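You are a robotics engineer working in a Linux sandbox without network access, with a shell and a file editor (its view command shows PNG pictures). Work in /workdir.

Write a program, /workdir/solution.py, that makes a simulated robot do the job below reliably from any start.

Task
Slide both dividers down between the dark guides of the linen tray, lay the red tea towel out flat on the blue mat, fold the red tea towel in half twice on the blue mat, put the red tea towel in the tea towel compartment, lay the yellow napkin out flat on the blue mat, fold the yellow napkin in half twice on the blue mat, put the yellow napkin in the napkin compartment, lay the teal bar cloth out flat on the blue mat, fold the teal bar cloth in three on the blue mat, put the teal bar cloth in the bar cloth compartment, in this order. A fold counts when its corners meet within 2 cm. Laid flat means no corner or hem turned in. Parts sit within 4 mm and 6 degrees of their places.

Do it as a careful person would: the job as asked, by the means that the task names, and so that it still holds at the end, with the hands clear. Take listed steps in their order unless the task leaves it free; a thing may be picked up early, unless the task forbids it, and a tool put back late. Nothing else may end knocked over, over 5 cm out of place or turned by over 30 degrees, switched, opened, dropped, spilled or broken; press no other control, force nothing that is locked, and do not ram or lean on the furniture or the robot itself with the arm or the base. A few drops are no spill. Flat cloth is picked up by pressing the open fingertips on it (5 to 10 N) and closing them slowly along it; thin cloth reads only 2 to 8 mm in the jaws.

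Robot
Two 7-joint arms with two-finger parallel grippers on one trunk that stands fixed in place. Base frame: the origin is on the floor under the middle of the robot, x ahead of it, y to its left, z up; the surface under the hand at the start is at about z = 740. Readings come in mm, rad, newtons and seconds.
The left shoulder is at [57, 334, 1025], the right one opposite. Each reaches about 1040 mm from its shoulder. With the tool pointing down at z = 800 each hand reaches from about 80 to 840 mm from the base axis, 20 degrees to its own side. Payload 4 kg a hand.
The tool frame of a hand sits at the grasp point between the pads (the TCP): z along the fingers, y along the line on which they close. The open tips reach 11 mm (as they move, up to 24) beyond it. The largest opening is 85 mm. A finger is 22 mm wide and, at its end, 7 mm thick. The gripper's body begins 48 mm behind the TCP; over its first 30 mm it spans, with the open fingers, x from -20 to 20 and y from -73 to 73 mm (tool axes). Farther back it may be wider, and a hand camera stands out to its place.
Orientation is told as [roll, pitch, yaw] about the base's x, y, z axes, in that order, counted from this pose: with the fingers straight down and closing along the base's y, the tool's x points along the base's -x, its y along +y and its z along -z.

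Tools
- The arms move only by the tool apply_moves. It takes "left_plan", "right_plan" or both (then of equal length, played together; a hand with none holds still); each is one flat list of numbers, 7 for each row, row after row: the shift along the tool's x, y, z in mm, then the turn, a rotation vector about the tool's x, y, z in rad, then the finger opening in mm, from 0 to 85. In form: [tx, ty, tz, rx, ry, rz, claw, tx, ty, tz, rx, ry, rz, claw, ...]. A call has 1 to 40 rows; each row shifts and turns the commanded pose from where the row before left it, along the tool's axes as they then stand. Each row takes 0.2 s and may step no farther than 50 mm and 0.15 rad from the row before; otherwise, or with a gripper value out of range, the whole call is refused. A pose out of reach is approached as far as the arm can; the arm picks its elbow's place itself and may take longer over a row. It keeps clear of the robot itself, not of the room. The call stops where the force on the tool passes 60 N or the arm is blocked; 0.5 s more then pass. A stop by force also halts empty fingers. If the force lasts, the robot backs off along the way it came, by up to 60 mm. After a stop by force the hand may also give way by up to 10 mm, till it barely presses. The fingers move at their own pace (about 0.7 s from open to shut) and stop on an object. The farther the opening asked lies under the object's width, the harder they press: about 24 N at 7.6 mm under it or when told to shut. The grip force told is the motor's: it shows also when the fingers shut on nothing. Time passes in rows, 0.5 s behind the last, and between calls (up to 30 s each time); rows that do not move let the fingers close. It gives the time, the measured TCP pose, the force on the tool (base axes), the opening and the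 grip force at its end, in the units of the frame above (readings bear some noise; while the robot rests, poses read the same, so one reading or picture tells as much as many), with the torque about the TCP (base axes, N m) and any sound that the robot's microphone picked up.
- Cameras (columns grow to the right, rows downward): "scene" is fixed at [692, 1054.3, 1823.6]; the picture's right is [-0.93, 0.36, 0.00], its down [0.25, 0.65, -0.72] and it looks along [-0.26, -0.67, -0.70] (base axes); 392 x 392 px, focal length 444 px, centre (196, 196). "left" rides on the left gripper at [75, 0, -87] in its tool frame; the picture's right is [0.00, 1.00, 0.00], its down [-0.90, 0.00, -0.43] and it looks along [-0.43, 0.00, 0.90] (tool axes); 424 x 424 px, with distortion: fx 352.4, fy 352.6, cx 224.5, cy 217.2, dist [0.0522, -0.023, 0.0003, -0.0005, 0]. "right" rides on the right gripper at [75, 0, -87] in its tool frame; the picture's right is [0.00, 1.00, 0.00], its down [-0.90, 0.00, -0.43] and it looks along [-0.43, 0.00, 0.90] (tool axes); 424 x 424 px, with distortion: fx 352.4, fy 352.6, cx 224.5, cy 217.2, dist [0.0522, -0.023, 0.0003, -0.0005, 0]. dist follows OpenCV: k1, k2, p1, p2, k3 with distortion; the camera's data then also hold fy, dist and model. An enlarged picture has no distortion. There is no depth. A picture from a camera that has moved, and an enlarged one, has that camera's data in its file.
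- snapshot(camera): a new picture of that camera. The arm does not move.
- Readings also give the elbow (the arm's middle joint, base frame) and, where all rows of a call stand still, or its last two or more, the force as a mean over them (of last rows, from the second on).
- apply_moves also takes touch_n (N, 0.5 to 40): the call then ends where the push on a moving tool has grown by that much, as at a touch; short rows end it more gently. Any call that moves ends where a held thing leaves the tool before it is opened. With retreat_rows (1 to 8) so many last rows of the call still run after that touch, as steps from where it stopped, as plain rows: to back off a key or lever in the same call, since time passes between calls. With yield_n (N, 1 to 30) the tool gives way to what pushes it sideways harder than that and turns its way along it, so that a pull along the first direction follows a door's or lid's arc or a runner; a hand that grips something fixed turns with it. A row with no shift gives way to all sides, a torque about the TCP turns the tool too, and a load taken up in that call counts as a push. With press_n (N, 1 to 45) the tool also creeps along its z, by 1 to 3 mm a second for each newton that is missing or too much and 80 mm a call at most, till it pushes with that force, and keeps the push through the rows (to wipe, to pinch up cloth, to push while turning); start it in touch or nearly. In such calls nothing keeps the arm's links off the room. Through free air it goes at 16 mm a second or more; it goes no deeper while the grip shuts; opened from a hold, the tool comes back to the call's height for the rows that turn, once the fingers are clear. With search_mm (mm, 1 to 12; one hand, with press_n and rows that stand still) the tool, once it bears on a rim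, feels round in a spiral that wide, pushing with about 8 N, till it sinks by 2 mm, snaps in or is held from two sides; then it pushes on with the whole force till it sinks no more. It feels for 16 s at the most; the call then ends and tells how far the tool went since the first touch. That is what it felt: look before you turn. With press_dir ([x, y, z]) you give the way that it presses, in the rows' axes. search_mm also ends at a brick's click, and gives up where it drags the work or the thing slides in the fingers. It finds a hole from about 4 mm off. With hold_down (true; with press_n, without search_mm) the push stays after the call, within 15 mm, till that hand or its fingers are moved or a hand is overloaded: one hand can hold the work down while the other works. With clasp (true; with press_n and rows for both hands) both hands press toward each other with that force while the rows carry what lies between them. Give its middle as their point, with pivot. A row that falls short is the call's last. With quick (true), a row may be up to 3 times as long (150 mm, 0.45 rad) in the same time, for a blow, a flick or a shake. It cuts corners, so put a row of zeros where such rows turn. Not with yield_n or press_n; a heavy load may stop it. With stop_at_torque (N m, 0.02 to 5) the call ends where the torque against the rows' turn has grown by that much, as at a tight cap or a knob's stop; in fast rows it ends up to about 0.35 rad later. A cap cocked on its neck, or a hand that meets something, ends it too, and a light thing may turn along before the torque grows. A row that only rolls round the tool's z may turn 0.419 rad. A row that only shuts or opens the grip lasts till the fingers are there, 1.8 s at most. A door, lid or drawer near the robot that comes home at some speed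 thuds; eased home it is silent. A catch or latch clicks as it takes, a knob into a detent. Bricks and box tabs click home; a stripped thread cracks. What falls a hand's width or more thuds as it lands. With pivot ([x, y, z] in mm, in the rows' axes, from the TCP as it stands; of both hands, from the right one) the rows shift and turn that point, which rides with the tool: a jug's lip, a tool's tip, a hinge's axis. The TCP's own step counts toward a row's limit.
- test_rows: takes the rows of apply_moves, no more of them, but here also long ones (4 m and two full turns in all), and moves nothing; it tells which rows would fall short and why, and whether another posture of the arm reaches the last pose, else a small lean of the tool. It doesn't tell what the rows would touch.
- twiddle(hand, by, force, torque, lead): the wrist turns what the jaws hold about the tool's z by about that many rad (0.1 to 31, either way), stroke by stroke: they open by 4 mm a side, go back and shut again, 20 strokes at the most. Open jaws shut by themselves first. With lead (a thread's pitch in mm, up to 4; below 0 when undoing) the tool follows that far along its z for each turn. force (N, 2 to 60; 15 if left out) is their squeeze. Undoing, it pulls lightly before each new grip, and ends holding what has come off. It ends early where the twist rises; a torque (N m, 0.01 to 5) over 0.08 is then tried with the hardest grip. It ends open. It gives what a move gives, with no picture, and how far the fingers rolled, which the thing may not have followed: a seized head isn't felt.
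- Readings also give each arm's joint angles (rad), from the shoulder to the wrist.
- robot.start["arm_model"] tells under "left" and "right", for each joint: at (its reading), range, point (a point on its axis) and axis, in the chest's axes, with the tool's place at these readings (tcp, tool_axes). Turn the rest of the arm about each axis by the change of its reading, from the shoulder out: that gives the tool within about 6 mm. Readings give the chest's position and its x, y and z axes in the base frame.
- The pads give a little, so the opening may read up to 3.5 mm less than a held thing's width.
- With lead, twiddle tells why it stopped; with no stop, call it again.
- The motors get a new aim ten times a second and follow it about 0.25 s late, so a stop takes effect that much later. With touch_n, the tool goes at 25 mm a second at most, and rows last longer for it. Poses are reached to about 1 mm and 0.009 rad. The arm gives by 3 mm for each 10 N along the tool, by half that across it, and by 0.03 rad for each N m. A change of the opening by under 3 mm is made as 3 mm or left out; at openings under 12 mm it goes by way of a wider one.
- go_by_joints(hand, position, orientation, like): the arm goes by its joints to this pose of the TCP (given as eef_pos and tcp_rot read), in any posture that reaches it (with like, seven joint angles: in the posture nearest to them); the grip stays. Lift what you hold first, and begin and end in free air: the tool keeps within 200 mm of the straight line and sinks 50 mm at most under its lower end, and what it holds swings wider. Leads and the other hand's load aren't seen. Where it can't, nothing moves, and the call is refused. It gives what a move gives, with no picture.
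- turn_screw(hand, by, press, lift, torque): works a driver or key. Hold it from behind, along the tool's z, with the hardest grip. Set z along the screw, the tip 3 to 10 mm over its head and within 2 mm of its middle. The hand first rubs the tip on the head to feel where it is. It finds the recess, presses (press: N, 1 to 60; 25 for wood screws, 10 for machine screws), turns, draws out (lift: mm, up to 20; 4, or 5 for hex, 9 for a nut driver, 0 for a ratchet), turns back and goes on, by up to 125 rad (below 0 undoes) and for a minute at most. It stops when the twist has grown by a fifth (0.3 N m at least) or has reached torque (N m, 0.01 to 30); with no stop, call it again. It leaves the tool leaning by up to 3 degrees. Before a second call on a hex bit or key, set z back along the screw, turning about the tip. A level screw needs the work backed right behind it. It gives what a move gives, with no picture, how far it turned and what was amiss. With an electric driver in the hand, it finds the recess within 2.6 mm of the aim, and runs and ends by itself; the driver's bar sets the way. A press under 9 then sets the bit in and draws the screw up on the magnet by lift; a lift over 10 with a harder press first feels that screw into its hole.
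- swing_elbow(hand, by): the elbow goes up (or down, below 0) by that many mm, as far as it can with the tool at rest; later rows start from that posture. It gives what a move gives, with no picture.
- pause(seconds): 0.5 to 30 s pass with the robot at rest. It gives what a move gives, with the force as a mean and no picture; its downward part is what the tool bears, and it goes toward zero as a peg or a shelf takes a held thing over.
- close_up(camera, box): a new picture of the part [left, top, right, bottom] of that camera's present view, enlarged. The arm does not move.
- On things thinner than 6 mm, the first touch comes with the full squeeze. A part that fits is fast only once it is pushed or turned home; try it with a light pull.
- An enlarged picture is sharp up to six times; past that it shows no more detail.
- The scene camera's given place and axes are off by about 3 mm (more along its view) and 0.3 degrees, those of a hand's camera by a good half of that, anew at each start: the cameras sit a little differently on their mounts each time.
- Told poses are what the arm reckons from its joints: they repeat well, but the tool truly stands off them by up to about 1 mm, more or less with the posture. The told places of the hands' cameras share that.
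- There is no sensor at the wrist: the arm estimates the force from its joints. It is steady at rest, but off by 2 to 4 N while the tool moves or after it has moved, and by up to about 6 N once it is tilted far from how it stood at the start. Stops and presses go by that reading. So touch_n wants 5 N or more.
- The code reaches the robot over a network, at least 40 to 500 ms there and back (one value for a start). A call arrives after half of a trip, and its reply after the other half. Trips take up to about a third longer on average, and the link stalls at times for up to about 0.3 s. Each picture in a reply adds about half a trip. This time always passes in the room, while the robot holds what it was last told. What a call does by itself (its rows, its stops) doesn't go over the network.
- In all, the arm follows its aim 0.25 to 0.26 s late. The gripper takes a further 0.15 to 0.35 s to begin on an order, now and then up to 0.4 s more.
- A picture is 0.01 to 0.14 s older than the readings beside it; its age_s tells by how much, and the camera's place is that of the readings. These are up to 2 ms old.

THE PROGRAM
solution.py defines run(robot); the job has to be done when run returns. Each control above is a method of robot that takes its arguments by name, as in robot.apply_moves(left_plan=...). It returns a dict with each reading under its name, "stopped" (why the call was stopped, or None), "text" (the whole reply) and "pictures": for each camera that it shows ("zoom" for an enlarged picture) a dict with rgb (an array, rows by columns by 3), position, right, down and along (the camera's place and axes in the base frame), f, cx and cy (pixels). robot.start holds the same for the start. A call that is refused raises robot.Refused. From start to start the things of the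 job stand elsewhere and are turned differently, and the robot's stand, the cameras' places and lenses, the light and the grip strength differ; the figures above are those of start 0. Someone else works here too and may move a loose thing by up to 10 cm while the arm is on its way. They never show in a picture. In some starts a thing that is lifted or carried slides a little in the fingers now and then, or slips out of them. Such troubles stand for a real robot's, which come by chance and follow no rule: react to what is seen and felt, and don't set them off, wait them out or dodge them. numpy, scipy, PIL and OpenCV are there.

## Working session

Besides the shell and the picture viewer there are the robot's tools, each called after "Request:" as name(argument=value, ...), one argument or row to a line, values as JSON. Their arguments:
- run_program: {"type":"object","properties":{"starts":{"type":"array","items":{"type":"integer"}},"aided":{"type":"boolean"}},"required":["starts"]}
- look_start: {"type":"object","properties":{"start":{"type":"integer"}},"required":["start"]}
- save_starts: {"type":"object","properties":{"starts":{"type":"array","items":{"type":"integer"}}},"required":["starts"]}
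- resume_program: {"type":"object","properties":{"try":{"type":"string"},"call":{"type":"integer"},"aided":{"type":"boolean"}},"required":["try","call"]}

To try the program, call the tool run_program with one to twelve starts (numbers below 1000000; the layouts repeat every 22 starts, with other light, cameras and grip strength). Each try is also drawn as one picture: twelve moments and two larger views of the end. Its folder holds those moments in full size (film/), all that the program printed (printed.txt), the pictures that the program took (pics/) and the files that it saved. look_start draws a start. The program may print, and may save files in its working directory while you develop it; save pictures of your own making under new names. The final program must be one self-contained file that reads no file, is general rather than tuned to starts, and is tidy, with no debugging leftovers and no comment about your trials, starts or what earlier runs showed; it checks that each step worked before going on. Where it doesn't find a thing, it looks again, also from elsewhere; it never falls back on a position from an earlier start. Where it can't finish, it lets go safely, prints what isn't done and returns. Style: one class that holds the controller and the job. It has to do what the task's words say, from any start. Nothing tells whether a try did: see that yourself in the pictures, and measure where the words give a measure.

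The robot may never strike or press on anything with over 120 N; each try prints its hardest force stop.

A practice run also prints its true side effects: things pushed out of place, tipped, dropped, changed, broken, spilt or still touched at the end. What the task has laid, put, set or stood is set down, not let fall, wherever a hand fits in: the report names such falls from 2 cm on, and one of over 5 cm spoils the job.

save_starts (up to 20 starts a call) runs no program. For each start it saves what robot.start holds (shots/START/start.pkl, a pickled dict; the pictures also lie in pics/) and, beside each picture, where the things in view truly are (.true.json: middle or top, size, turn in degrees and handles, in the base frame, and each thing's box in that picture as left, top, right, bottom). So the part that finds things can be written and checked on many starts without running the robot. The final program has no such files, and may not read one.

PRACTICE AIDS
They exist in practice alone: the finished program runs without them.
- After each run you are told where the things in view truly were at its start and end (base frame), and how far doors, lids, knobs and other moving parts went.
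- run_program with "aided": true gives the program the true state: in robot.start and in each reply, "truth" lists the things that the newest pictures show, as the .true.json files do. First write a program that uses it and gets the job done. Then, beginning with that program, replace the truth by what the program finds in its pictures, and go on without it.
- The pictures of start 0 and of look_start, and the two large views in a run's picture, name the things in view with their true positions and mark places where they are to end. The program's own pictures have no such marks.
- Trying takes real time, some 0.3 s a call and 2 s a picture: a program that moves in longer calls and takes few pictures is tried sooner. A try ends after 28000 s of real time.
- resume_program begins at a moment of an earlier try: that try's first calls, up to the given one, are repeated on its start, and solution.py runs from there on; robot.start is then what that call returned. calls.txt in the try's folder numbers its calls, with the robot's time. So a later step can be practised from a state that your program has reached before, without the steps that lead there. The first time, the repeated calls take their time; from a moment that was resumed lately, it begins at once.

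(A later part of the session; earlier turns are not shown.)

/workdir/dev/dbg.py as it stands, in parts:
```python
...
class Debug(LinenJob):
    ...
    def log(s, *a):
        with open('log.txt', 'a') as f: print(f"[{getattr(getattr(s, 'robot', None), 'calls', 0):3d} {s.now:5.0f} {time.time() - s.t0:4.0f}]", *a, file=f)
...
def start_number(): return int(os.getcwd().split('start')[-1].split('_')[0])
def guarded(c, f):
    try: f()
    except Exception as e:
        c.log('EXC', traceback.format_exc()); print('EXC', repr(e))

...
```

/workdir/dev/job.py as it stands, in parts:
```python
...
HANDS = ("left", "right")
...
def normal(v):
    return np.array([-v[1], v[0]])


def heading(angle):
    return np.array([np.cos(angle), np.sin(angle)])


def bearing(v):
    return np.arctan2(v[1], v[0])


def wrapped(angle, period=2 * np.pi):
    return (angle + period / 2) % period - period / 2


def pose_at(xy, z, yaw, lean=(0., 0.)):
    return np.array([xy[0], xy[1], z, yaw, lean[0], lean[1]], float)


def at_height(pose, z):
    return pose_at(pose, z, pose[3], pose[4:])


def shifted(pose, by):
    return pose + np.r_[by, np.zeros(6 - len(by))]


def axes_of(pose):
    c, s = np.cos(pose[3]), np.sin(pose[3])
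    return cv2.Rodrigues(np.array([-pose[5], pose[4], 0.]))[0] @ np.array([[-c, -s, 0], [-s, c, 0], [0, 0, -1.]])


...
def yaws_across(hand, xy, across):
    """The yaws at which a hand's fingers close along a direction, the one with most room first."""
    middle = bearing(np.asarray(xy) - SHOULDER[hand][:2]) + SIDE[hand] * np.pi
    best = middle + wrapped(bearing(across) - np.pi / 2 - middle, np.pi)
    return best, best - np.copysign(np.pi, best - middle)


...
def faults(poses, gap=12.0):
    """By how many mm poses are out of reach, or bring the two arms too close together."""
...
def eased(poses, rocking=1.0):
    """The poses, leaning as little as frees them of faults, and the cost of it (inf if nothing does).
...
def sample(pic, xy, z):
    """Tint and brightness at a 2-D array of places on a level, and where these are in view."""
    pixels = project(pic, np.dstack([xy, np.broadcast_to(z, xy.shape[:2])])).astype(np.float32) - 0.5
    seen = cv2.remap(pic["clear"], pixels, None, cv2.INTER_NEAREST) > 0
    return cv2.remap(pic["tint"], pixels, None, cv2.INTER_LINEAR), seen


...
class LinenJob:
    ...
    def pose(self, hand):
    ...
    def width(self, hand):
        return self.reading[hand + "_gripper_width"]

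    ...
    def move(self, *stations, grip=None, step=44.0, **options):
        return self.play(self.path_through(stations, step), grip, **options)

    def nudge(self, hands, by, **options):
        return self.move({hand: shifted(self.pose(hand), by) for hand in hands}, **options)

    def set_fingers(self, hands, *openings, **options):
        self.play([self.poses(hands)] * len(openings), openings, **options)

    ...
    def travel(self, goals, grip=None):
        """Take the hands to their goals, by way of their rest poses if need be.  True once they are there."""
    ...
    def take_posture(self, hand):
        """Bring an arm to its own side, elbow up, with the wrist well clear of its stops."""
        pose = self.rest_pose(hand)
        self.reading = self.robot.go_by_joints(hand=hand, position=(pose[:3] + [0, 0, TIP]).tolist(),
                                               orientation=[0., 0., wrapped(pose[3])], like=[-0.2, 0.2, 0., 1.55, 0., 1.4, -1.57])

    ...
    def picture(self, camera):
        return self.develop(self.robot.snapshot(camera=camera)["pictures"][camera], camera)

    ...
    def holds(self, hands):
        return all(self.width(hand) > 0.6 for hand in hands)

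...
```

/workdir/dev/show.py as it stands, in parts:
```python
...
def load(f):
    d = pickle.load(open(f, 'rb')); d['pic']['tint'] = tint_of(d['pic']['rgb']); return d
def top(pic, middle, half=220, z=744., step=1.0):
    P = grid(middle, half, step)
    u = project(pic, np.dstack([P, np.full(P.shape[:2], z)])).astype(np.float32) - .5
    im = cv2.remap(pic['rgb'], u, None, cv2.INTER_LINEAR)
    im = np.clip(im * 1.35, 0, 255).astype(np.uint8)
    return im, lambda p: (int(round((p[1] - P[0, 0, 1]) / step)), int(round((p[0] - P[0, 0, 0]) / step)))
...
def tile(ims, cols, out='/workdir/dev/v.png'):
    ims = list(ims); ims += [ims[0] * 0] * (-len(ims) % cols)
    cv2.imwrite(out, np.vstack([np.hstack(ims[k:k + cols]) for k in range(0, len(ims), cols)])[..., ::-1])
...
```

```bash
cd /workdir; cat > solution.py <<'E'
import sys; sys.path.insert(0, '/workdir/dev')
from dbg import *
def run(robot):
    n = start_number(); c = Debug(robot); R = 'right'
    def things(name): return [t for t in c.truth if t['name'] == name]
    def see(p, h=280):
        c.travel(eased({R: pose_at(p, c.level + h, -1.5 * np.pi)})[0], 26); c.robot.snapshot(camera=R)
    def rel():
        c.robot.snapshot(camera=R); p = c.pose(R); D = things('bamboo divider')
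        d = min(D, key=lambda t: np.linalg.norm(np.array(t['centre']) - p[:3]))
        return np.round(axes_of(p).T @ (np.array(d['centre']) - p[:3])), d['tilt'], d['foot_top_z'], c.width(R)
    def go():
        for h in HANDS: c.take_posture(h)
        c.picture('scene'); c.mat = np.array(things('blue mat')[0]['top'][:2]); tray = c.mat + [85, -420]
        see(c.mat + [290, -80]); d = min(things('bamboo divider'), key=lambda t: t['centre'][0])
        m = np.array(d['centre'][:2]); a = heading(np.radians(d['yaw']))
        for k in range(5):
            slot = tray + [(60.5, -120.5)[k % 2], 0]
            for o, lean in ((0, 0), (0, .2), (40, .3), (40, .5)):
                yaw = yaws_across(R, m, normal(a))[0]; p = pose_at(m + o * a, c.level + 26, yaw, lean * a)
                if faults({R: p}).max() == 0: break
            c.travel({R: at_height(p, c.level + 100)}, 26); c.move({R: p}, step=20); c.set_fingers([R], 0); ok = c.nudge([R], [0, 0, 70], step=20)
            c.log('RES lift', k, o, lean, ok, rel())
            b = np.array([0, -1.]); q = pose_at(slot + o * b, c.level + 28 + 55, yaw + wrapped(bearing(b) - bearing(a)), lean * b)
            if ok: ok = c.move({R: shifted(q, [0, 0, 20])}, {R: q}); c.log('RES over', ok, rel())
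            if ok: c.nudge([R], [0, 0, -60], step=6, touch_n=8); c.log('RES down', c.pose(R)[2], rel())
            if not c.holds([R]):
                c.log('RES lost', c.pose(R)); see(c.pose(R)[:2]); c.picture(R); c.log('RES', things('bamboo divider')); return
            c.set_fingers([R], 26); c.nudge([R], [0, 0, 90]); m, a = slot, b
    guarded(c, go)
E
```

```text
(no output)
```

Request:
run_program(
  starts=[6,28,1,3,4,5,7,8,9,11],
  aided=true,
)

```text
start 6: the program ran to its end; ended at 87 s after 57 calls; force stops 0; side effects: none; picture: runs/028_start6/film.png
truly, at the start (base frame, mm): bamboo divider middle [695.0, 100.0, 766.0], turned -96.0 degrees; bamboo divider middle [745.0, 95.0, 766.0], turned -96.0 degrees; red tea towel middle [673.0, 631.0, 757.0], its own corners [[758.0, 675.0, 741.0], [796.0, 627.0, 741.0], [730.0, 548.0, 741.0], [534.0, 645.0, 741.0]], 26% lying open; blue mat top [440.0, 210.0, 742.0], turned -90.0 degrees; tea towel compartment top [676.0, -210.0, 748.0], turned -90.0 degrees; yellow napkin middle [354.0, 641.0, 756.0], its own corners [[327.0, 733.0, 741.0], [307.0, 609.0, 742.0], [457.0, 544.0, 741.0], [392.0, 754.0, 743.0]], 37% lying open; napkin compartment top [495.0, -210.0, 748.0], turned -90.0 degrees; teal bar cloth middle [753.0, 364.0, 764.0], its own corners [[821.0, 357.0, 744.0], [735.0, 313.0, 745.0], [816.0, 349.0, 772.0], [729.0, 476.0, 743.0]], 26% lying open; bar cloth compartment top [344.0, -210.0, 748.0], turned -90.0 degrees; bamboo linen tray middle [525.0, -210.0, 764.0], turned -90.0 degrees
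truly, at the end (base frame, mm): bamboo divider middle [404.0, -215.0, 788.0], turned -90.0 degrees; bamboo divider middle [744.0, 95.0, 766.0], turned -96.0 degrees; red tea towel middle [673.0, 631.0, 757.0], its own corners [[758.0, 675.0, 741.0], [796.0, 627.0, 741.0], [730.0, 548.0, 741.0], [534.0, 645.0, 741.0]], 26% lying open; blue mat top [440.0, 210.0, 742.0], turned -90.0 degrees; tea towel compartment top [676.0, -210.0, 748.0], turned -90.0 degrees; yellow napkin middle [354.0, 641.0, 756.0], its own corners [[327.0, 733.0, 741.0], [307.0, 609.0, 742.0], [457.0, 544.0, 741.0], [392.0, 754.0, 743.0]], 37% lying open; napkin compartment top [495.0, -210.0, 748.0], turned -90.0 degrees; teal bar cloth middle [753.0, 364.0, 764.0], its own corners [[821.0, 357.0, 744.0], [735.0, 313.0, 745.0], [816.0, 349.0, 772.0], [729.0, 476.0, 743.0]], 26% lying open; bar cloth compartment top [344.0, -210.0, 748.0], turned -90.0 degrees; bamboo linen tray middle [525.0, -210.0, 764.0], turned -90.0 degrees

start 28: the program ran to its end; ended at 42 s after 24 calls; force stops 0; side effects: none; picture: runs/028_start28/film.png
truly, at the start (base frame, mm): bamboo divider middle [695.0, 100.0, 766.0], turned -96.0 degrees; bamboo divider middle [745.0, 95.0, 766.0], turned -96.0 degrees; red tea towel middle [673.0, 631.0, 757.0], its own corners [[758.0, 675.0, 741.0], [796.0, 627.0, 741.0], [730.0, 548.0, 741.0], [534.0, 645.0, 741.0]], 26% lying open; tea towel compartment top [676.0, -210.0, 748.0], turned -90.0 degrees; yellow napkin middle [354.0, 641.0, 756.0], its own corners [[327.0, 733.0, 741.0], [307.0, 609.0, 742.0], [457.0, 544.0, 741.0], [392.0, 754.0, 743.0]], 37% lying open; napkin compartment top [495.0, -210.0, 748.0], turned -90.0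 degrees; teal bar cloth middle [753.0, 364.0, 764.0], its own corners [[821.0, 357.0, 744.0], [735.0, 313.0, 745.0], [816.0, 349.0, 772.0], [729.0, 476.0, 743.0]], 26% lying open; bamboo linen tray middle [525.0, -210.0, 764.0], turned -90.0 degrees
truly, at the end (base frame, mm): bamboo divider middle [586.0, -209.0, 768.0], turned -90.0 degrees; bamboo divider middle [745.0, 95.0, 766.0], turned -96.0 degrees; red tea towel middle [673.0, 631.0, 757.0], its own corners [[758.0, 675.0, 741.0], [796.0, 627.0, 741.0], [730.0, 548.0, 741.0], [534.0, 645.0, 741.0]], 26% lying open; blue mat top [440.0, 210.0, 742.0], turned -90.0 degrees; tea towel compartment top [676.0, -210.0, 748.0], turned -90.0 degrees; yellow napkin middle [354.0, 641.0, 756.0], its own corners [[327.0, 733.0, 741.0], [307.0, 609.0, 742.0], [457.0, 544.0, 741.0], [392.0, 754.0, 743.0]], 37% lying open; napkin compartment top [495.0, -210.0, 748.0], turned -90.0 degrees; teal bar cloth middle [753.0, 364.0, 764.0], its own corners [[821.0, 357.0, 744.0], [735.0, 313.0, 745.0], [816.0, 349.0, 772.0], [729.0, 476.0, 743.0]], 26% lying open; bar cloth compartment top [344.0, -210.0, 748.0], turned -90.0 degrees; bamboo linen tray middle [525.0, -210.0, 764.0], turned -90.0 degrees

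start 1: the program ran to its end; ended at 110 s after 60 calls; force stops 0; side effects: none; picture: runs/028_start1/film.png
truly, at the start (base frame, mm): bamboo divider middle [743.0, -114.0, 766.0], turned -101.0 degrees; bamboo divider middle [792.0, -124.0, 766.0], turned -101.0 degrees; red tea towel middle [656.0, 362.0, 758.0], its own corners [[732.0, 419.0, 741.0], [763.0, 350.0, 741.0], [724.0, 280.0, 741.0], [620.0, 453.0, 742.0]], 23% lying open; blue mat top [490.0, -40.0, 742.0], turned -90.0 degrees; tea towel compartment top [726.0, -460.0, 748.0], turned -90.0 degrees; yellow napkin middle [430.0, 330.0, 755.0], its own corners [[402.0, 426.0, 741.0], [385.0, 292.0, 743.0], [434.0, 267.0, 758.0], [477.0, 432.0, 741.0]], 33% lying open; napkin compartment top [545.0, -460.0, 748.0], turned -90.0 degrees; teal bar cloth middle [764.0, 107.0, 762.0], its own corners [[835.0, 109.0, 744.0], [753.0, 18.0, 746.0], [820.0, 66.0, 760.0], [694.0, 223.0, 746.0]], 27% lying open; bar cloth compartment top [394.0, -460.0, 748.0], turned -90.0 degrees; divider rest middle [768.0, -119.0, 750.0], turned -101.0 degrees; bamboo linen tray middle [575.0, -460.0, 764.0], turned -90.0 degrees
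truly, at the end (base frame, mm): bamboo divider middle [636.0, -460.0, 768.0], turned -90.0 degrees; bamboo divider middle [792.0, -124.0, 766.0], turned -101.0 degrees; red tea towel middle [656.0, 362.0, 758.0], its own corners [[732.0, 419.0, 741.0], [763.0, 350.0, 741.0], [724.0, 280.0, 741.0], [620.0, 453.0, 742.0]], 23% lying open; blue mat top [490.0, -40.0, 742.0], turned -90.0 degrees; tea towel compartment top [726.0, -460.0, 748.0], turned -90.0 degrees; yellow napkin middle [430.0, 330.0, 755.0], its own corners [[402.0, 426.0, 741.0], [385.0, 292.0, 743.0], [434.0, 267.0, 758.0], [477.0, 432.0, 741.0]], 33% lying open; napkin compartment top [545.0, -460.0, 748.0], turned -90.0 degrees; teal bar cloth middle [764.0, 107.0, 762.0], its own corners [[835.0, 109.0, 744.0], [753.0, 18.0, 746.0], [820.0, 66.0, 760.0], [694.0, 223.0, 747.0]], 27% lying open; bar cloth compartment top [394.0, -460.0, 748.0], turned -90.0 degrees; bamboo linen tray middle [575.0, -460.0, 764.0], turned -90.0 degrees; divider rest middle [768.0, -119.0, 750.0], turned -101.0 degrees

start 3: the program ran to its end; ended at 116 s after 60 calls; force stops 0; side effects: none; picture: runs/028_start3/film.png
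truly, at the start (base frame, mm): bamboo divider middle [692.0, -176.0, 766.0], turned -81.0 degrees; bamboo divider middle [742.0, -168.0, 766.0], turned -81.0 degrees; red tea towel middle [682.0, 337.0, 759.0], its own corners [[765.0, 388.0, 741.0], [808.0, 345.0, 741.0], [750.0, 287.0, 741.0], [547.0, 354.0, 741.0]], 26% lying open; blue mat top [440.0, -90.0, 742.0], turned -90.0 degrees; tea towel compartment top [676.0, -510.0, 748.0], turned -90.0 degrees; yellow napkin middle [405.0, 322.0, 756.0], its own corners [[330.0, 390.0, 741.0], [383.0, 275.0, 743.0], [509.0, 236.0, 741.0], [401.0, 430.0, 742.0]], 36% lying open; napkin compartment top [495.0, -510.0, 748.0], turned -90.0 degrees; teal bar cloth middle [761.0, 68.0, 761.0], its own corners [[820.0, 80.0, 750.0], [759.0, -16.0, 745.0], [827.0, 65.0, 754.0], [681.0, 166.0, 743.0]], 25% lying open; bar cloth compartment top [344.0, -510.0, 748.0], turned -90.0 degrees; divider rest middle [717.0, -172.0, 750.0], turned -81.0 degrees; bamboo linen tray middle [525.0, -510.0, 764.0], turned -90.0 degrees
truly, at the end (base frame, mm): bamboo divider middle [586.0, -511.0, 768.0], turned -90.0 degrees; bamboo divider middle [742.0, -168.0, 766.0], turned -81.0 degrees; red tea towel middle [682.0, 337.0, 759.0], its own corners [[765.0, 388.0, 741.0], [808.0, 345.0, 741.0], [750.0, 287.0, 741.0], [547.0, 354.0, 741.0]], 26% lying open; blue mat top [440.0, -90.0, 742.0], turned -90.0 degrees; tea towel compartment top [676.0, -510.0, 748.0], turned -90.0 degrees; yellow napkin middle [405.0, 322.0, 756.0], its own corners [[330.0, 390.0, 741.0], [383.0, 275.0, 743.0], [509.0, 236.0, 741.0], [401.0, 430.0, 742.0]], 36% lying open; napkin compartment top [495.0, -510.0, 748.0], turned -90.0 degrees; teal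 bar cloth middle [761.0, 68.0, 761.0], its own corners [[820.0, 80.0, 750.0], [759.0, -16.0, 745.0], [827.0, 65.0, 754.0], [681.0, 166.0, 743.0]], 25% lying open; bar cloth compartment top [344.0, -510.0, 748.0], turned -90.0 degrees; bamboo linen tray middle [525.0, -510.0, 764.0], turned -90.0 degrees; divider rest middle [717.0, -172.0, 750.0], turned -81.0 degrees

start 4: the program ran to its end; ended at 122 s after 60 calls; force stops 0; side effects: none; picture: runs/028_start4/film.png
truly, at the start (base frame, mm): bamboo divider middle [699.0, -155.0, 766.0], turned -109.0 degrees; bamboo divider middle [747.0, -171.0, 766.0], turned -109.0 degrees; red tea towel middle [635.0, 327.0, 758.0], its own corners [[724.0, 353.0, 741.0], [736.0, 281.0, 741.0], [690.0, 246.0, 743.0], [520.0, 373.0, 741.0]], 23% lying open; blue mat top [440.0, -90.0, 742.0], turned -90.0 degrees; tea towel compartment top [676.0, -510.0, 748.0], turned -90.0 degrees; yellow napkin middle [360.0, 354.0, 754.0], its own corners [[301.0, 429.0, 741.0], [333.0, 314.0, 742.0], [389.0, 319.0, 777.0], [365.0, 485.0, 741.0]], 38% lying open; napkin compartment top [495.0, -510.0, 748.0], turned -90.0 degrees; teal bar cloth middle [730.0, 55.0, 764.0], its own corners [[795.0, 49.0, 744.0], [712.0, 0.0, 745.0], [790.0, 42.0, 764.0], [703.0, 166.0, 744.0]], 25% lying open; bar cloth compartment top [344.0, -510.0, 748.0], turned -90.0 degrees; bamboo linen tray middle [525.0, -510.0, 764.0], turned -90.0 degrees; divider rest middle [723.0, -163.0, 750.0], turned -109.0 degrees
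truly, at the end (base frame, mm): bamboo divider middle [586.0, -511.0, 768.0], turned -90.0 degrees; bamboo divider middle [746.0, -171.0, 766.0], turned -109.0 degrees; red tea towel middle [635.0, 327.0, 758.0], its own corners [[724.0, 353.0, 741.0], [736.0, 281.0, 741.0], [690.0, 246.0, 743.0], [520.0, 373.0, 741.0]], 23% lying open; blue mat top [440.0, -90.0, 742.0], turned -90.0 degrees; tea towel compartment top [676.0, -510.0, 748.0], turned -90.0 degrees; yellow napkin middle [360.0, 354.0, 754.0], its own corners [[301.0, 429.0, 741.0], [333.0, 314.0, 742.0], [389.0, 319.0, 777.0], [365.0, 485.0, 741.0]], 38% lying open; napkin compartment top [495.0, -510.0, 748.0], turned -90.0 degrees; teal bar cloth middle [730.0, 55.0, 763.0], its own corners [[795.0, 49.0, 744.0], [712.0, 0.0, 745.0], [790.0, 43.0, 764.0], [703.0, 166.0, 744.0]], 25% lying open; bar cloth compartment top [344.0, -510.0, 748.0], turned -90.0 degrees; bamboo linen tray middle [525.0, -510.0, 764.0], turned -90.0 degrees; divider rest middle [723.0, -163.0, 750.0], turned -109.0 degrees

start 5: the program ran to its end; ended at 106 s after 60 calls; force stops 0; side effects: none; picture: runs/028_start5/film.png
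truly, at the start (base frame, mm): bamboo divider middle [714.0, -142.0, 766.0], turned -99.0 degrees; bamboo divider middle [763.0, -150.0, 766.0], turned -99.0 degrees; red tea towel middle [634.0, 351.0, 758.0], its own corners [[725.0, 367.0, 741.0], [753.0, 306.0, 741.0], [673.0, 256.0, 741.0], [524.0, 395.0, 741.0]], 24% lying open; blue mat top [440.0, -90.0, 742.0], turned -90.0 degrees; tea towel compartment top [676.0, -510.0, 748.0], turned -90.0 degrees; yellow napkin middle [363.0, 344.0, 756.0], its own corners [[308.0, 414.0, 741.0], [327.0, 292.0, 743.0], [379.0, 293.0, 763.0], [418.0, 431.0, 741.0]], 30% lying open; napkin compartment top [495.0, -510.0, 748.0], turned -90.0 degrees; teal bar cloth middle [735.0, 51.0, 767.0], its own corners [[800.0, 75.0, 743.0], [723.0, 1.0, 744.0], [797.0, 62.0, 783.0], [684.0, 157.0, 743.0]], 27% lying open; bar cloth compartment top [344.0, -510.0, 748.0], turned -90.0 degrees; bamboo linen tray middle [525.0, -510.0, 764.0], turned -90.0 degrees; divider rest middle [739.0, -146.0, 750.0], turned -99.0 degrees
truly, at the end (base frame, mm): bamboo divider middle [586.0, -510.0, 768.0], turned -90.0 degrees; bamboo divider middle [764.0, -150.0, 766.0], turned -99.0 degrees; red tea towel middle [634.0, 351.0, 758.0], its own corners [[725.0, 367.0, 741.0], [753.0, 306.0, 741.0], [673.0, 256.0, 741.0], [524.0, 395.0, 741.0]], 24% lying open; blue mat top [440.0, -90.0, 742.0], turned -90.0 degrees; tea towel compartment top [676.0, -510.0, 748.0], turned -90.0 degrees; yellow napkin middle [363.0, 344.0, 756.0], its own corners [[308.0, 414.0, 741.0], [327.0, 292.0, 743.0], [379.0, 293.0, 763.0], [418.0, 431.0, 741.0]], 30% lying open; napkin compartment top [495.0, -510.0, 748.0], turned -90.0 degrees; teal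 bar cloth middle [731.0, 44.0, 763.0], its own corners [[800.0, 74.0, 743.0], [724.0, -5.0, 743.0], [787.0, 48.0, 786.0], [675.0, 157.0, 743.0]], 30% lying open; bar cloth compartment top [344.0, -510.0, 748.0], turned -90.0 degrees; bamboo linen tray middle [525.0, -510.0, 764.0], turned -90.0 degrees; divider rest middle [739.0, -146.0, 750.0], turned -99.0 degrees

start 7: the program ran to its end; ended at 103 s after 60 calls; force stops 0; side effects: none; picture: runs/028_start7/film.png
truly, at the start (base frame, mm): bamboo divider middle [719.0, -91.0, 766.0], turned -89.0 degrees; bamboo divider middle [769.0, -90.0, 766.0], turned -89.0 degrees; red tea towel middle [657.0, 391.0, 756.0], its own corners [[744.0, 446.0, 741.0], [776.0, 400.0, 747.0], [711.0, 297.0, 741.0], [520.0, 414.0, 741.0]], 26% lying open; blue mat top [490.0, -40.0, 742.0], turned -90.0 degrees; tea towel compartment top [726.0, -460.0, 748.0], turned -90.0 degrees; yellow napkin middle [386.0, 358.0, 754.0], its own corners [[361.0, 448.0, 741.0], [349.0, 323.0, 742.0], [443.0, 237.0, 741.0], [426.0, 473.0, 741.0]], 37% lying open; napkin compartment top [545.0, -460.0, 748.0], turned -90.0 degrees; teal bar cloth middle [806.0, 103.0, 762.0], its own corners [[868.0, 118.0, 743.0], [797.0, 29.0, 744.0], [870.0, 92.0, 747.0], [753.0, 225.0, 744.0]], 26% lying open; bar cloth compartment top [394.0, -460.0, 748.0], turned -90.0 degrees; bamboo linen tray middle [575.0, -460.0, 764.0], turned -90.0 degrees; divider rest middle [744.0, -90.0, 750.0], turned -89.0 degrees
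truly, at the end (base frame, mm): bamboo divider middle [636.0, -457.0, 788.0], turned -90.0 degrees; bamboo divider middle [769.0, -90.0, 766.0], turned -89.0 degrees; red tea towel middle [657.0, 391.0, 756.0], its own corners [[744.0, 446.0, 741.0], [776.0, 400.0, 747.0], [711.0, 297.0, 741.0], [520.0, 414.0, 741.0]], 26% lying open; blue mat top [490.0, -40.0, 742.0], turned -90.0 degrees; tea towel compartment top [726.0, -460.0, 748.0], turned -90.0 degrees; yellow napkin middle [386.0, 358.0, 754.0], its own corners [[361.0, 448.0, 741.0], [349.0, 323.0, 742.0], [443.0, 237.0, 741.0], [426.0, 473.0, 741.0]], 37% lying open; napkin compartment top [545.0, -460.0, 748.0], turned -90.0 degrees; teal bar cloth middle [806.0, 103.0, 762.0], its own corners [[868.0, 118.0, 743.0], [797.0, 29.0, 744.0], [870.0, 92.0, 747.0], [753.0, 225.0, 744.0]], 26% lying open; bar cloth compartment top [394.0, -460.0, 748.0], turned -90.0 degrees; bamboo linen tray middle [575.0, -460.0, 764.0], turned -90.0 degrees; divider rest middle [744.0, -90.0, 750.0], turned -89.0 degrees

start 8: the program ran to its end; ended at 92 s after 60 calls; force stops 0; side effects: none; picture: runs/028_start8/film.png
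truly, at the start (base frame, mm): bamboo divider middle [677.0, -122.0, 766.0], turned -85.0 degrees; bamboo divider middle [727.0, -117.0, 766.0], turned -85.0 degrees; red tea towel middle [688.0, 349.0, 758.0], its own corners [[763.0, 408.0, 741.0], [805.0, 365.0, 745.0], [734.0, 302.0, 754.0], [554.0, 365.0, 741.0]], 25% lying open; blue mat top [440.0, -40.0, 742.0], turned -90.0 degrees; tea towel compartment top [676.0, -460.0, 748.0], turned -90.0 degrees; yellow napkin middle [404.0, 351.0, 757.0], its own corners [[381.0, 439.0, 741.0], [351.0, 309.0, 742.0], [431.0, 243.0, 742.0], [447.0, 455.0, 742.0]], 33% lying open; napkin compartment top [495.0, -460.0, 748.0], turned -90.0 degrees; teal bar cloth middle [732.0, 127.0, 763.0], its own corners [[790.0, 148.0, 743.0], [723.0, 70.0, 743.0], [797.0, 123.0, 754.0], [692.0, 239.0, 746.0]], 26% lying open; bar cloth compartment top [344.0, -460.0, 748.0], turned -90.0 degrees; bamboo linen tray middle [525.0, -460.0, 764.0], turned -90.0 degrees
truly, at the end (base frame, mm): bamboo divider middle [586.0, -462.0, 788.0], turned -90.0 degrees; bamboo divider middle [727.0, -117.0, 766.0], turned -85.0 degrees; red tea towel middle [688.0, 349.0, 758.0], its own corners [[763.0, 408.0, 741.0], [805.0, 365.0, 745.0], [734.0, 302.0, 754.0], [554.0, 365.0, 741.0]], 25% lying open; blue mat top [440.0, -40.0, 742.0], turned -90.0 degrees; tea towel compartment top [676.0, -460.0, 748.0], turned -90.0 degrees; yellow napkin middle [404.0, 351.0, 757.0], its own corners [[381.0, 439.0, 741.0], [351.0, 309.0, 742.0], [431.0, 243.0, 742.0], [447.0, 455.0, 742.0]], 33% lying open; napkin compartment top [495.0, -460.0, 748.0], turned -90.0 degrees; teal bar cloth middle [732.0, 127.0, 763.0], its own corners [[790.0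, 148.0, 743.0], [723.0, 70.0, 743.0], [797.0, 123.0, 754.0], [692.0, 239.0, 746.0]], 26% lying open; bar cloth compartment top [344.0, -460.0, 748.0], turned -90.0 degrees; bamboo linen tray middle [525.0, -460.0, 764.0], turned -90.0 degrees; divider rest middle [702.0, -120.0, 750.0], turned -85.0 degrees

start 9: the program ran to its end; ended at 101 s after 57 calls; force stops 0; side effects: none; picture: runs/028_start9/film.png
truly, at the start (base frame, mm): bamboo divider middle [666.0, -57.0, 766.0], turned -90.0 degrees; bamboo divider middle [716.0, -57.0, 766.0], turned -90.0 degrees; red tea towel middle [699.0, 417.0, 757.0], its own corners [[768.0, 482.0, 741.0], [818.0, 433.0, 756.0], [770.0, 337.0, 741.0], [578.0, 388.0, 747.0]], 23% lying open; blue mat top [440.0, 10.0, 742.0], turned -90.0 degrees; tea towel compartment top [676.0, -410.0, 748.0], turned -90.0 degrees; yellow napkin middle [418.0, 394.0, 755.0], its own corners [[353.0, 459.0, 741.0], [391.0, 345.0, 742.0], [505.0, 291.0, 741.0], [457.0, 522.0, 741.0]], 38% lying open; napkin compartment top [495.0, -410.0, 748.0], turned -90.0 degrees; teal bar cloth middle [738.0, 157.0, 761.0], its own corners [[797.0, 169.0, 753.0], [738.0, 80.0, 747.0], [804.0, 144.0, 747.0], [667.0, 253.0, 744.0]], 26% lying open; bar cloth compartment top [344.0, -410.0, 748.0], turned -90.0 degrees; divider rest middle [691.0, -57.0, 750.0], turned -90.0 degrees; bamboo linen tray middle [525.0, -410.0, 764.0], turned -90.0 degrees
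truly, at the end (base frame, mm): bamboo divider middle [405.0, -410.0, 768.0], turned -90.0 degrees; bamboo divider middle [716.0, -57.0, 766.0], turned -90.0 degrees; red tea towel middle [699.0, 417.0, 757.0], its own corners [[768.0, 482.0, 741.0], [818.0, 433.0, 756.0], [770.0, 337.0, 741.0], [578.0, 388.0, 747.0]], 23% lying open; blue mat top [440.0, 10.0, 742.0], turned -90.0 degrees; tea towel compartment top [676.0, -410.0, 748.0], turned -90.0 degrees; yellow napkin middle [418.0, 394.0, 755.0], its own corners [[353.0, 459.0, 741.0], [391.0, 345.0, 742.0], [505.0, 291.0, 741.0], [457.0, 522.0, 741.0]], 38% lying open; napkin compartment top [495.0, -410.0, 748.0], turned -90.0 degrees; teal bar cloth middle [738.0, 157.0, 761.0], its own corners [[797.0, 169.0, 753.0], [738.0, 80.0, 747.0], [804.0, 144.0, 747.0], [667.0, 253.0, 744.0]], 26% lying open; bar cloth compartment top [344.0, -410.0, 748.0], turned -90.0 degrees; bamboo linen tray middle [525.0, -410.0, 764.0], turned -90.0 degrees

start 11: the program ran to its end; ended at 74 s after 35 calls; force stops 0; side effects: none; picture: runs/028_start11/film.png
truly, at the start (base frame, mm): bamboo divider middle [675.0, -34.0, 766.0], turned -95.0 degrees; bamboo divider middle [725.0, -39.0, 766.0], turned -95.0 degrees; red tea towel middle [659.0, 399.0, 756.0], its own corners [[733.0, 463.0, 741.0], [771.0, 413.0, 741.0], [734.0, 328.0, 744.0], [523.0, 409.0, 741.0]], 25% lying open; blue mat top [440.0, 10.0, 742.0], turned -90.0 degrees; tea towel compartment top [676.0, -410.0, 748.0], turned -90.0 degrees; yellow napkin middle [340.0, 385.0, 756.0], its own corners [[298.0, 452.0, 741.0], [294.0, 324.0, 743.0], [390.0, 268.0, 744.0], [398.0, 448.0, 741.0]], 34% lying open;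 napkin compartment top [495.0, -410.0, 748.0], turned -90.0 degrees; teal bar cloth middle [730.0, 153.0, 767.0], its own corners [[789.0, 167.0, 744.0], [705.0, 96.0, 744.0], [777.0, 131.0, 778.0], [678.0, 249.0, 743.0]], 25% lying open; bar cloth compartment top [344.0, -410.0, 748.0], turned -90.0 degrees; divider rest middle [700.0, -37.0, 750.0], turned -95.0 degrees; bamboo linen tray middle [525.0, -410.0, 764.0], turned -90.0 degrees
truly, at the end (base frame, mm): bamboo divider middle [405.0, -411.0, 768.0], turned -90.0 degrees; bamboo divider middle [724.0, -39.0, 766.0], turned -95.0 degrees; red tea towel middle [659.0, 399.0, 756.0], its own corners [[733.0, 463.0, 741.0], [771.0, 413.0, 741.0], [734.0, 328.0, 744.0], [523.0, 409.0, 741.0]], 25% lying open; blue mat top [440.0, 10.0, 742.0], turned -90.0 degrees; tea towel compartment top [676.0, -410.0, 748.0], turned -90.0 degrees; yellow napkin middle [340.0, 385.0, 756.0], its own corners [[298.0, 452.0, 741.0], [294.0, 324.0, 743.0], [390.0, 268.0, 744.0], [398.0, 448.0, 741.0]], 34% lying open; napkin compartment top [495.0, -410.0, 748.0], turned -90.0 degrees; teal bar cloth middle [729.0, 153.0, 767.0], its own corners [[789.0, 167.0, 744.0], [705.0, 96.0, 744.0], [777.0, 131.0, 778.0], [678.0, 249.0, 743.0]], 25% lying open; bar cloth compartment top [344.0, -410.0, 748.0], turned -90.0 degrees; bamboo linen tray middle [525.0, -410.0, 764.0], turned -90.0 degrees
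```

```bash
cd /workdir; for d in runs/028*; do echo $d; grep -E "RES (over|lost|\[)|EXC|False" $d/log.txt | cut -c1-330 | sed -e 's/array//' ; done
```

```text
runs/028_start1
[ 12    41   43] RES over True (([-2.,  0.,  2.]), 0, [803.0, 844.0], 5.9)
[ 23    60   69] RES over True (([ 0., -0.,  0.]), 0, [805.0, 845.0], 5.9)
[ 34    74   90] RES over True (([ 1.,  1., -0.]), 0, [805.0, 845.0], 5.9)
[ 45    89  109] RES over True (([-0., -1., -0.]), 0, [805.0, 845.0], 5.9)
[ 56   103  129] RES over True (([-0.,  0.,  0.]), 0, [805.0, 846.0], 5.9)
runs/028_start11
[ 12    40   45] RES over True (([-0.,  0.,  2.]), 1, [803.0, 846.0], 6.0)
[ 23    59   70] RES over True (([  2.,  -0., -20.]), 9, [804.0, 886.0], 6.0)
[ 32    72   86] RES lift 2 0 0 False (([-0., -1., 70.]), 0, [748.0, 788.0], 0.0)
[ 32    72   86] RES lost [ 404.03 -410.72  837.7    -4.71    0.01    0.01]
[ 35    73   90] RES [{'name': 'bamboo divider', 'centre': [405.0, -411.0, 768.0], 'size': [277.0, 6.0, 40.0], 'yaw': -90.0, 'tilt': 0, 'foot_top_z': [748.0, 788.0]}, {'name': 'bamboo divider', 'centre': [724.0, -39.0, 766.0], 'size': [277.0, 6.0, 40.0], 'yaw': -95.0, 'tilt': 0, 'foot_top_z': [746.0, 786.0]}]
runs/028_start28
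[ 12    24   24] RES over True (([38.,  0., 13.]), 1, [800.0, 844.0], 5.9)
[ 21    36   39] RES lift 1 0 0 False (([ 1.,  0., 70.]), 0, [748.0, 788.0], 0.0)
[ 21    36   39] RES lost [ 585.47 -210.35  838.4    -1.57   -0.      0.  ]
[ 24    41   45] RES [{'name': 'bamboo divider', 'centre': [586.0, -209.0, 768.0], 'size': [277.0, 6.0, 40.0], 'yaw': -90.0, 'tilt': 0, 'foot_top_z': [748.0, 788.0]}, {'name': 'bamboo divider', 'centre': [745.0, 95.0, 766.0], 'size': [277.0, 6.0, 40.0], 'yaw': -96.0, 'tilt': 0, 'foot_top_z': [746.0, 786.0]}]
runs/028_start3
[ 12    42   46] RES over True (([-0.,  1.,  2.]), 1, [802.0, 845.0], 5.9)
[ 23    62   72] RES over True (([ 0.,  0., -0.]), 0, [804.0, 845.0], 5.9)
[ 34    78   92] RES over True (([ 0., -0., -0.]), 0, [805.0, 846.0], 5.9)
[ 45    92  112] RES over True (([  1.,  -0., -21.]), 8, [805.0, 885.0], 5.9)
[ 56   109  137] RES over True (([  1.,  -0., -20.]), 8, [806.0, 884.0], 5.9)
runs/028_start4
[ 12    43   44] RES over True (([-1.,  0.,  2.]), 1, [803.0, 845.0], 5.9)
[ 23    64   71] RES over True (([-0.,  1., -1.]), 0, [805.0, 846.0], 5.9)
[ 34    80   96] RES over True (([-2.,  2.,  2.]), 0, [803.0, 844.0], 5.9)
[ 45    97  117] RES over True (([-0.,  1., -1.]), 0, [805.0, 845.0], 5.9)
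[ 56   114  136] RES over True (([0., 0., 0.]), 0, [804.0, 846.0], 5.9)
runs/028_start5
[ 12    41   51] RES over True (([ 0., -1.,  2.]), 0, [802.0, 842.0], 5.9)
[ 23    58   75] RES over True (([-1.,  0., -0.]), 0, [805.0, 845.0], 5.9)
[ 34    72   92] RES over True (([ 0., -1.,  1.]), 0, [804.0, 844.0], 5.9)
[ 45    86  113] RES over True (([-1., -1., -0.]), 0, [803.0, 845.0], 5.9)
[ 56   100  136] RES over True (([-0., -1., -1.]), 0, [806.0, 846.0], 5.9)
runs/028_start6
[ 12    25   32] RES over True (([37.,  1., 14.]), 0, [802.0, 842.0], 6.0)
[ 23    39   51] RES over True (([ -4.,   0., -21.]), 8, [806.0, 886.0], 6.0)
[ 34    53   71] RES over True (([ -4.,  -1., -19.]), 8, [805.0, 886.0], 6.0)
[ 45    68   95] RES over True (([ -4.,   0., -21.]), 8, [805.0, 885.0], 6.0)
[ 54    80  113] RES lift 4 0 0 False (([-5., -0., 50.]), 8, [748.0, 828.0], 0.0)
[ 54    80  113] RES lost [ 404.45 -209.78  838.     -1.58    0.     -0.  ]
[ 57    86  120] RES [{'name': 'bamboo divider', 'centre': [404.0, -215.0, 788.0], 'size': [277.0, 6.0, 40.0], 'yaw': -90.0, 'tilt': 8, 'foot_top_z': [748.0, 828.0]}, {'name': 'bamboo divider', 'centre': [744.0, 95.0, 766.0], 'size': [277.0, 6.0, 40.0], 'yaw': -96.0, 'tilt': 0, 'foot_top_z': [746.0, 786.0]}]
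runs/028_start7
[ 12    41   43] RES over True (([-0., -0.,  2.]), 0, [801.0, 843.0], 6.0)
[ 23    59   68] RES over True (([-0., -1.,  1.]), 0, [805.0, 846.0], 6.0)
[ 34    72   86] RES over True (([-1.,  0., -1.]), 0, [805.0, 846.0], 6.0)
[ 45    85  104] RES over True (([-1., -1., -1.]), 0, [804.0, 846.0], 6.0)
[ 56    97  121] RES over True (([ -2.,  -0., -19.]), 8, [805.0, 885.0], 6.0)
runs/028_start8
[ 12    31   34] RES over True (([ 0., -1.,  3.]), 0, [800.0, 841.0], 5.9)
[ 23    48   59] RES over True (([0., 1., 0.]), 0, [805.0, 845.0], 5.9)
[ 34    60   77] RES over True (([  2.,   1., -20.]), 8, [806.0, 884.0], 5.9)
[ 45    73   95] RES over True (([  1.,   0., -20.]), 8, [804.0, 884.0], 5.9)
[ 56    86  112] RES over True (([  2.,   1., -16.]), 8, [801.0, 881.0], 5.9)
runs/028_start9
[ 12    42   40] RES over True (([-1.,  0.,  3.]), 0, [803.0, 846.0], 6.0)
[ 23    60   64] RES over True (([  1.,  -0., -20.]), 8, [805.0, 884.0], 6.0)
[ 34    73   84] RES over True (([  2.,  -0., -19.]), 8, [806.0, 885.0], 6.0)
[ 45    87  107] RES over True (([  3.,  -0., -19.]), 9, [803.0, 885.0], 6.0)
[ 54    99  122] RES lift 4 0 0 False (([-1., -0., 70.]), 0, [748.0, 788.0], 0.0)
[ 54    99  122] RES lost [ 404.5  -410.37  838.4    -4.71   -0.      0.  ]
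[ 57   101  125] RES [{'name': 'bamboo divider', 'centre': [405.0, -410.0, 768.0], 'size': [277.0, 6.0, 40.0], 'yaw': -90.0, 'tilt': 0, 'foot_top_z': [748.0, 788.0]}, {'name': 'bamboo divider', 'centre': [716.0, -57.0, 766.0], 'size': [277.0, 6.0, 40.0], 'yaw': -90.0, 'tilt': 0, 'foot_top_z': [746.0, 786.0]}]
```

```bash
cd /workdir
python3 - <<'P'
import sys; sys.path.insert(0,'/workdir/dev')
from show import *
ims=[]
for n in (2,6,13,15,10,19):
    fs=sorted(glob.glob(f'/workdir/runs/027_start{n}/shot*_rest.pkl'))
    d=load(fs[0]); t=d['pic']['tint']
    ims.append(np.dstack([np.clip(t[...,0]*300+60,0,255),np.clip(-t[...,1]*300+60,0,255),np.clip(-t[...,1]*300+60,0,255)*0+np.clip(-t[...,0]*300,0,255)]).astype(np.uint8))
    for th in d['truth']:
        if th['name']=='bamboo divider':
            a=heading(np.radians(th['yaw'])); P=np.array(th['centre'][:2])+np.linspace(-120,120,30)[:,None]*a
            for z,o in ((786,0),(770,3),(770,-3)):
                v,s=sample(d['pic'],(P+o*normal(a))[None],z); print(n,'div',z,np.percentile(v[0],[10,50,90],axis=0).T.round(2).tolist())
            break
    for th in d['truth']:
        if th['name']=='divider rest':
            a=heading(np.radians(th['yaw'])); P=np.array(th['centre'][:2])+np.linspace(-80,80,30)[:,None]*a
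            v,s=sample(d['pic'],(P)[None],750); print(n,'rest',np.percentile(v[0],[10,50,90],axis=0).T.round(2).tolist())
d=load(sorted(glob.glob('/workdir/runs/027_start2/shot*_tray.pkl'))[2])
im,px=top(d['pic'],np.array([585.5,-275.]),half=26.5,z=788.,step=.125); ims.append(im)
im,px=top(d['pic'],np.array([585.5,-275.]),half=26.5,z=748.,step=.125); ims.append(im)
tile([cv2.resize(i,(330,330)) for i in ims],4)
P
```

```text
2 div 786 [[0.18, 0.21, 0.24], [-0.4, -0.37, -0.35], [4.36, 4.77, 4.97]]
2 div 770 [[0.18, 0.21, 0.24], [-0.41, -0.37, -0.35], [4.36, 4.74, 4.94]]
2 div 770 [[0.18, 0.26, 0.29], [-0.48, -0.42, -0.22], [3.83, 4.03, 4.18]]
2 rest [[0.13, 0.16, 0.24], [-0.17, -0.12, -0.09], [3.8, 4.03, 4.14]]
6 div 786 [[0.17, 0.2, 0.22], [-0.38, -0.35, -0.32], [4.58, 4.8, 4.96]]
6 div 770 [[0.19, 0.23, 0.26], [-0.42, -0.37, -0.31], [4.09, 4.19, 4.29]]
6 div 770 [[0.16, 0.21, 0.24], [-0.38, -0.35, -0.26], [4.17, 4.56, 4.92]]
6 rest [[0.13, 0.17, 0.26], [-0.19, -0.11, -0.08], [3.96, 4.08, 4.14]]
13 div 786 [[0.18, 0.2, 0.22], [-0.38, -0.36, -0.34], [4.6, 4.73, 4.86]]
13 div 770 [[0.17, 0.2, 0.22], [-0.37, -0.35, -0.33], [4.52, 4.67, 4.86]]
13 div 770 [[0.14, 0.26, 0.28], [-0.47, -0.41, -0.21], [3.93, 4.14, 4.37]]
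13 rest [[0.13, 0.16, 0.24], [-0.18, -0.12, -0.09], [3.9, 4.01, 4.07]]
15 div 786 [[0.17, 0.19, 0.2], [-0.37, -0.33, -0.32], [4.7, 4.79, 4.94]]
15 div 770 [[0.18, 0.21, 0.22], [-0.38, -0.34, -0.33], [4.15, 4.39, 4.67]]
15 div 770 [[0.12, 0.21, 0.21], [-0.37, -0.31, -0.21], [4.42, 4.53, 4.72]]
15 rest [[0.1, 0.15, 0.24], [-0.18, -0.11, -0.08], [4.08, 4.15, 4.17]]
10 div 786 [[0.17, 0.19, 0.19], [-0.36, -0.33, -0.32], [4.8, 4.87, 4.98]]
10 div 770 [[0.19, 0.22, 0.24], [-0.39, -0.35, -0.33], [4.2, 4.24, 4.36]]
10 div 770 [[0.16, 0.2, 0.22], [-0.37, -0.32, -0.26], [4.52, 4.65, 4.89]]
10 rest [[0.12, 0.15, 0.24], [-0.18, -0.11, -0.08], [4.08, 4.16, 4.18]]
19 div 786 [[0.18, 0.2, 0.21], [-0.38, -0.35, -0.32], [4.57, 4.66, 4.81]]
19 div 770 [[0.22, 0.29, 0.33], [-0.58, -0.52, -0.33], [3.62, 3.84, 4.11]]
19 div 770 [[0.16, 0.21, 0.22], [-0.36, -0.31, -0.26], [4.41, 4.48, 4.69]]
19 rest [[0.12, 0.16, 0.25], [-0.19, -0.11, -0.08], [3.9, 4.02, 4.06]]
```

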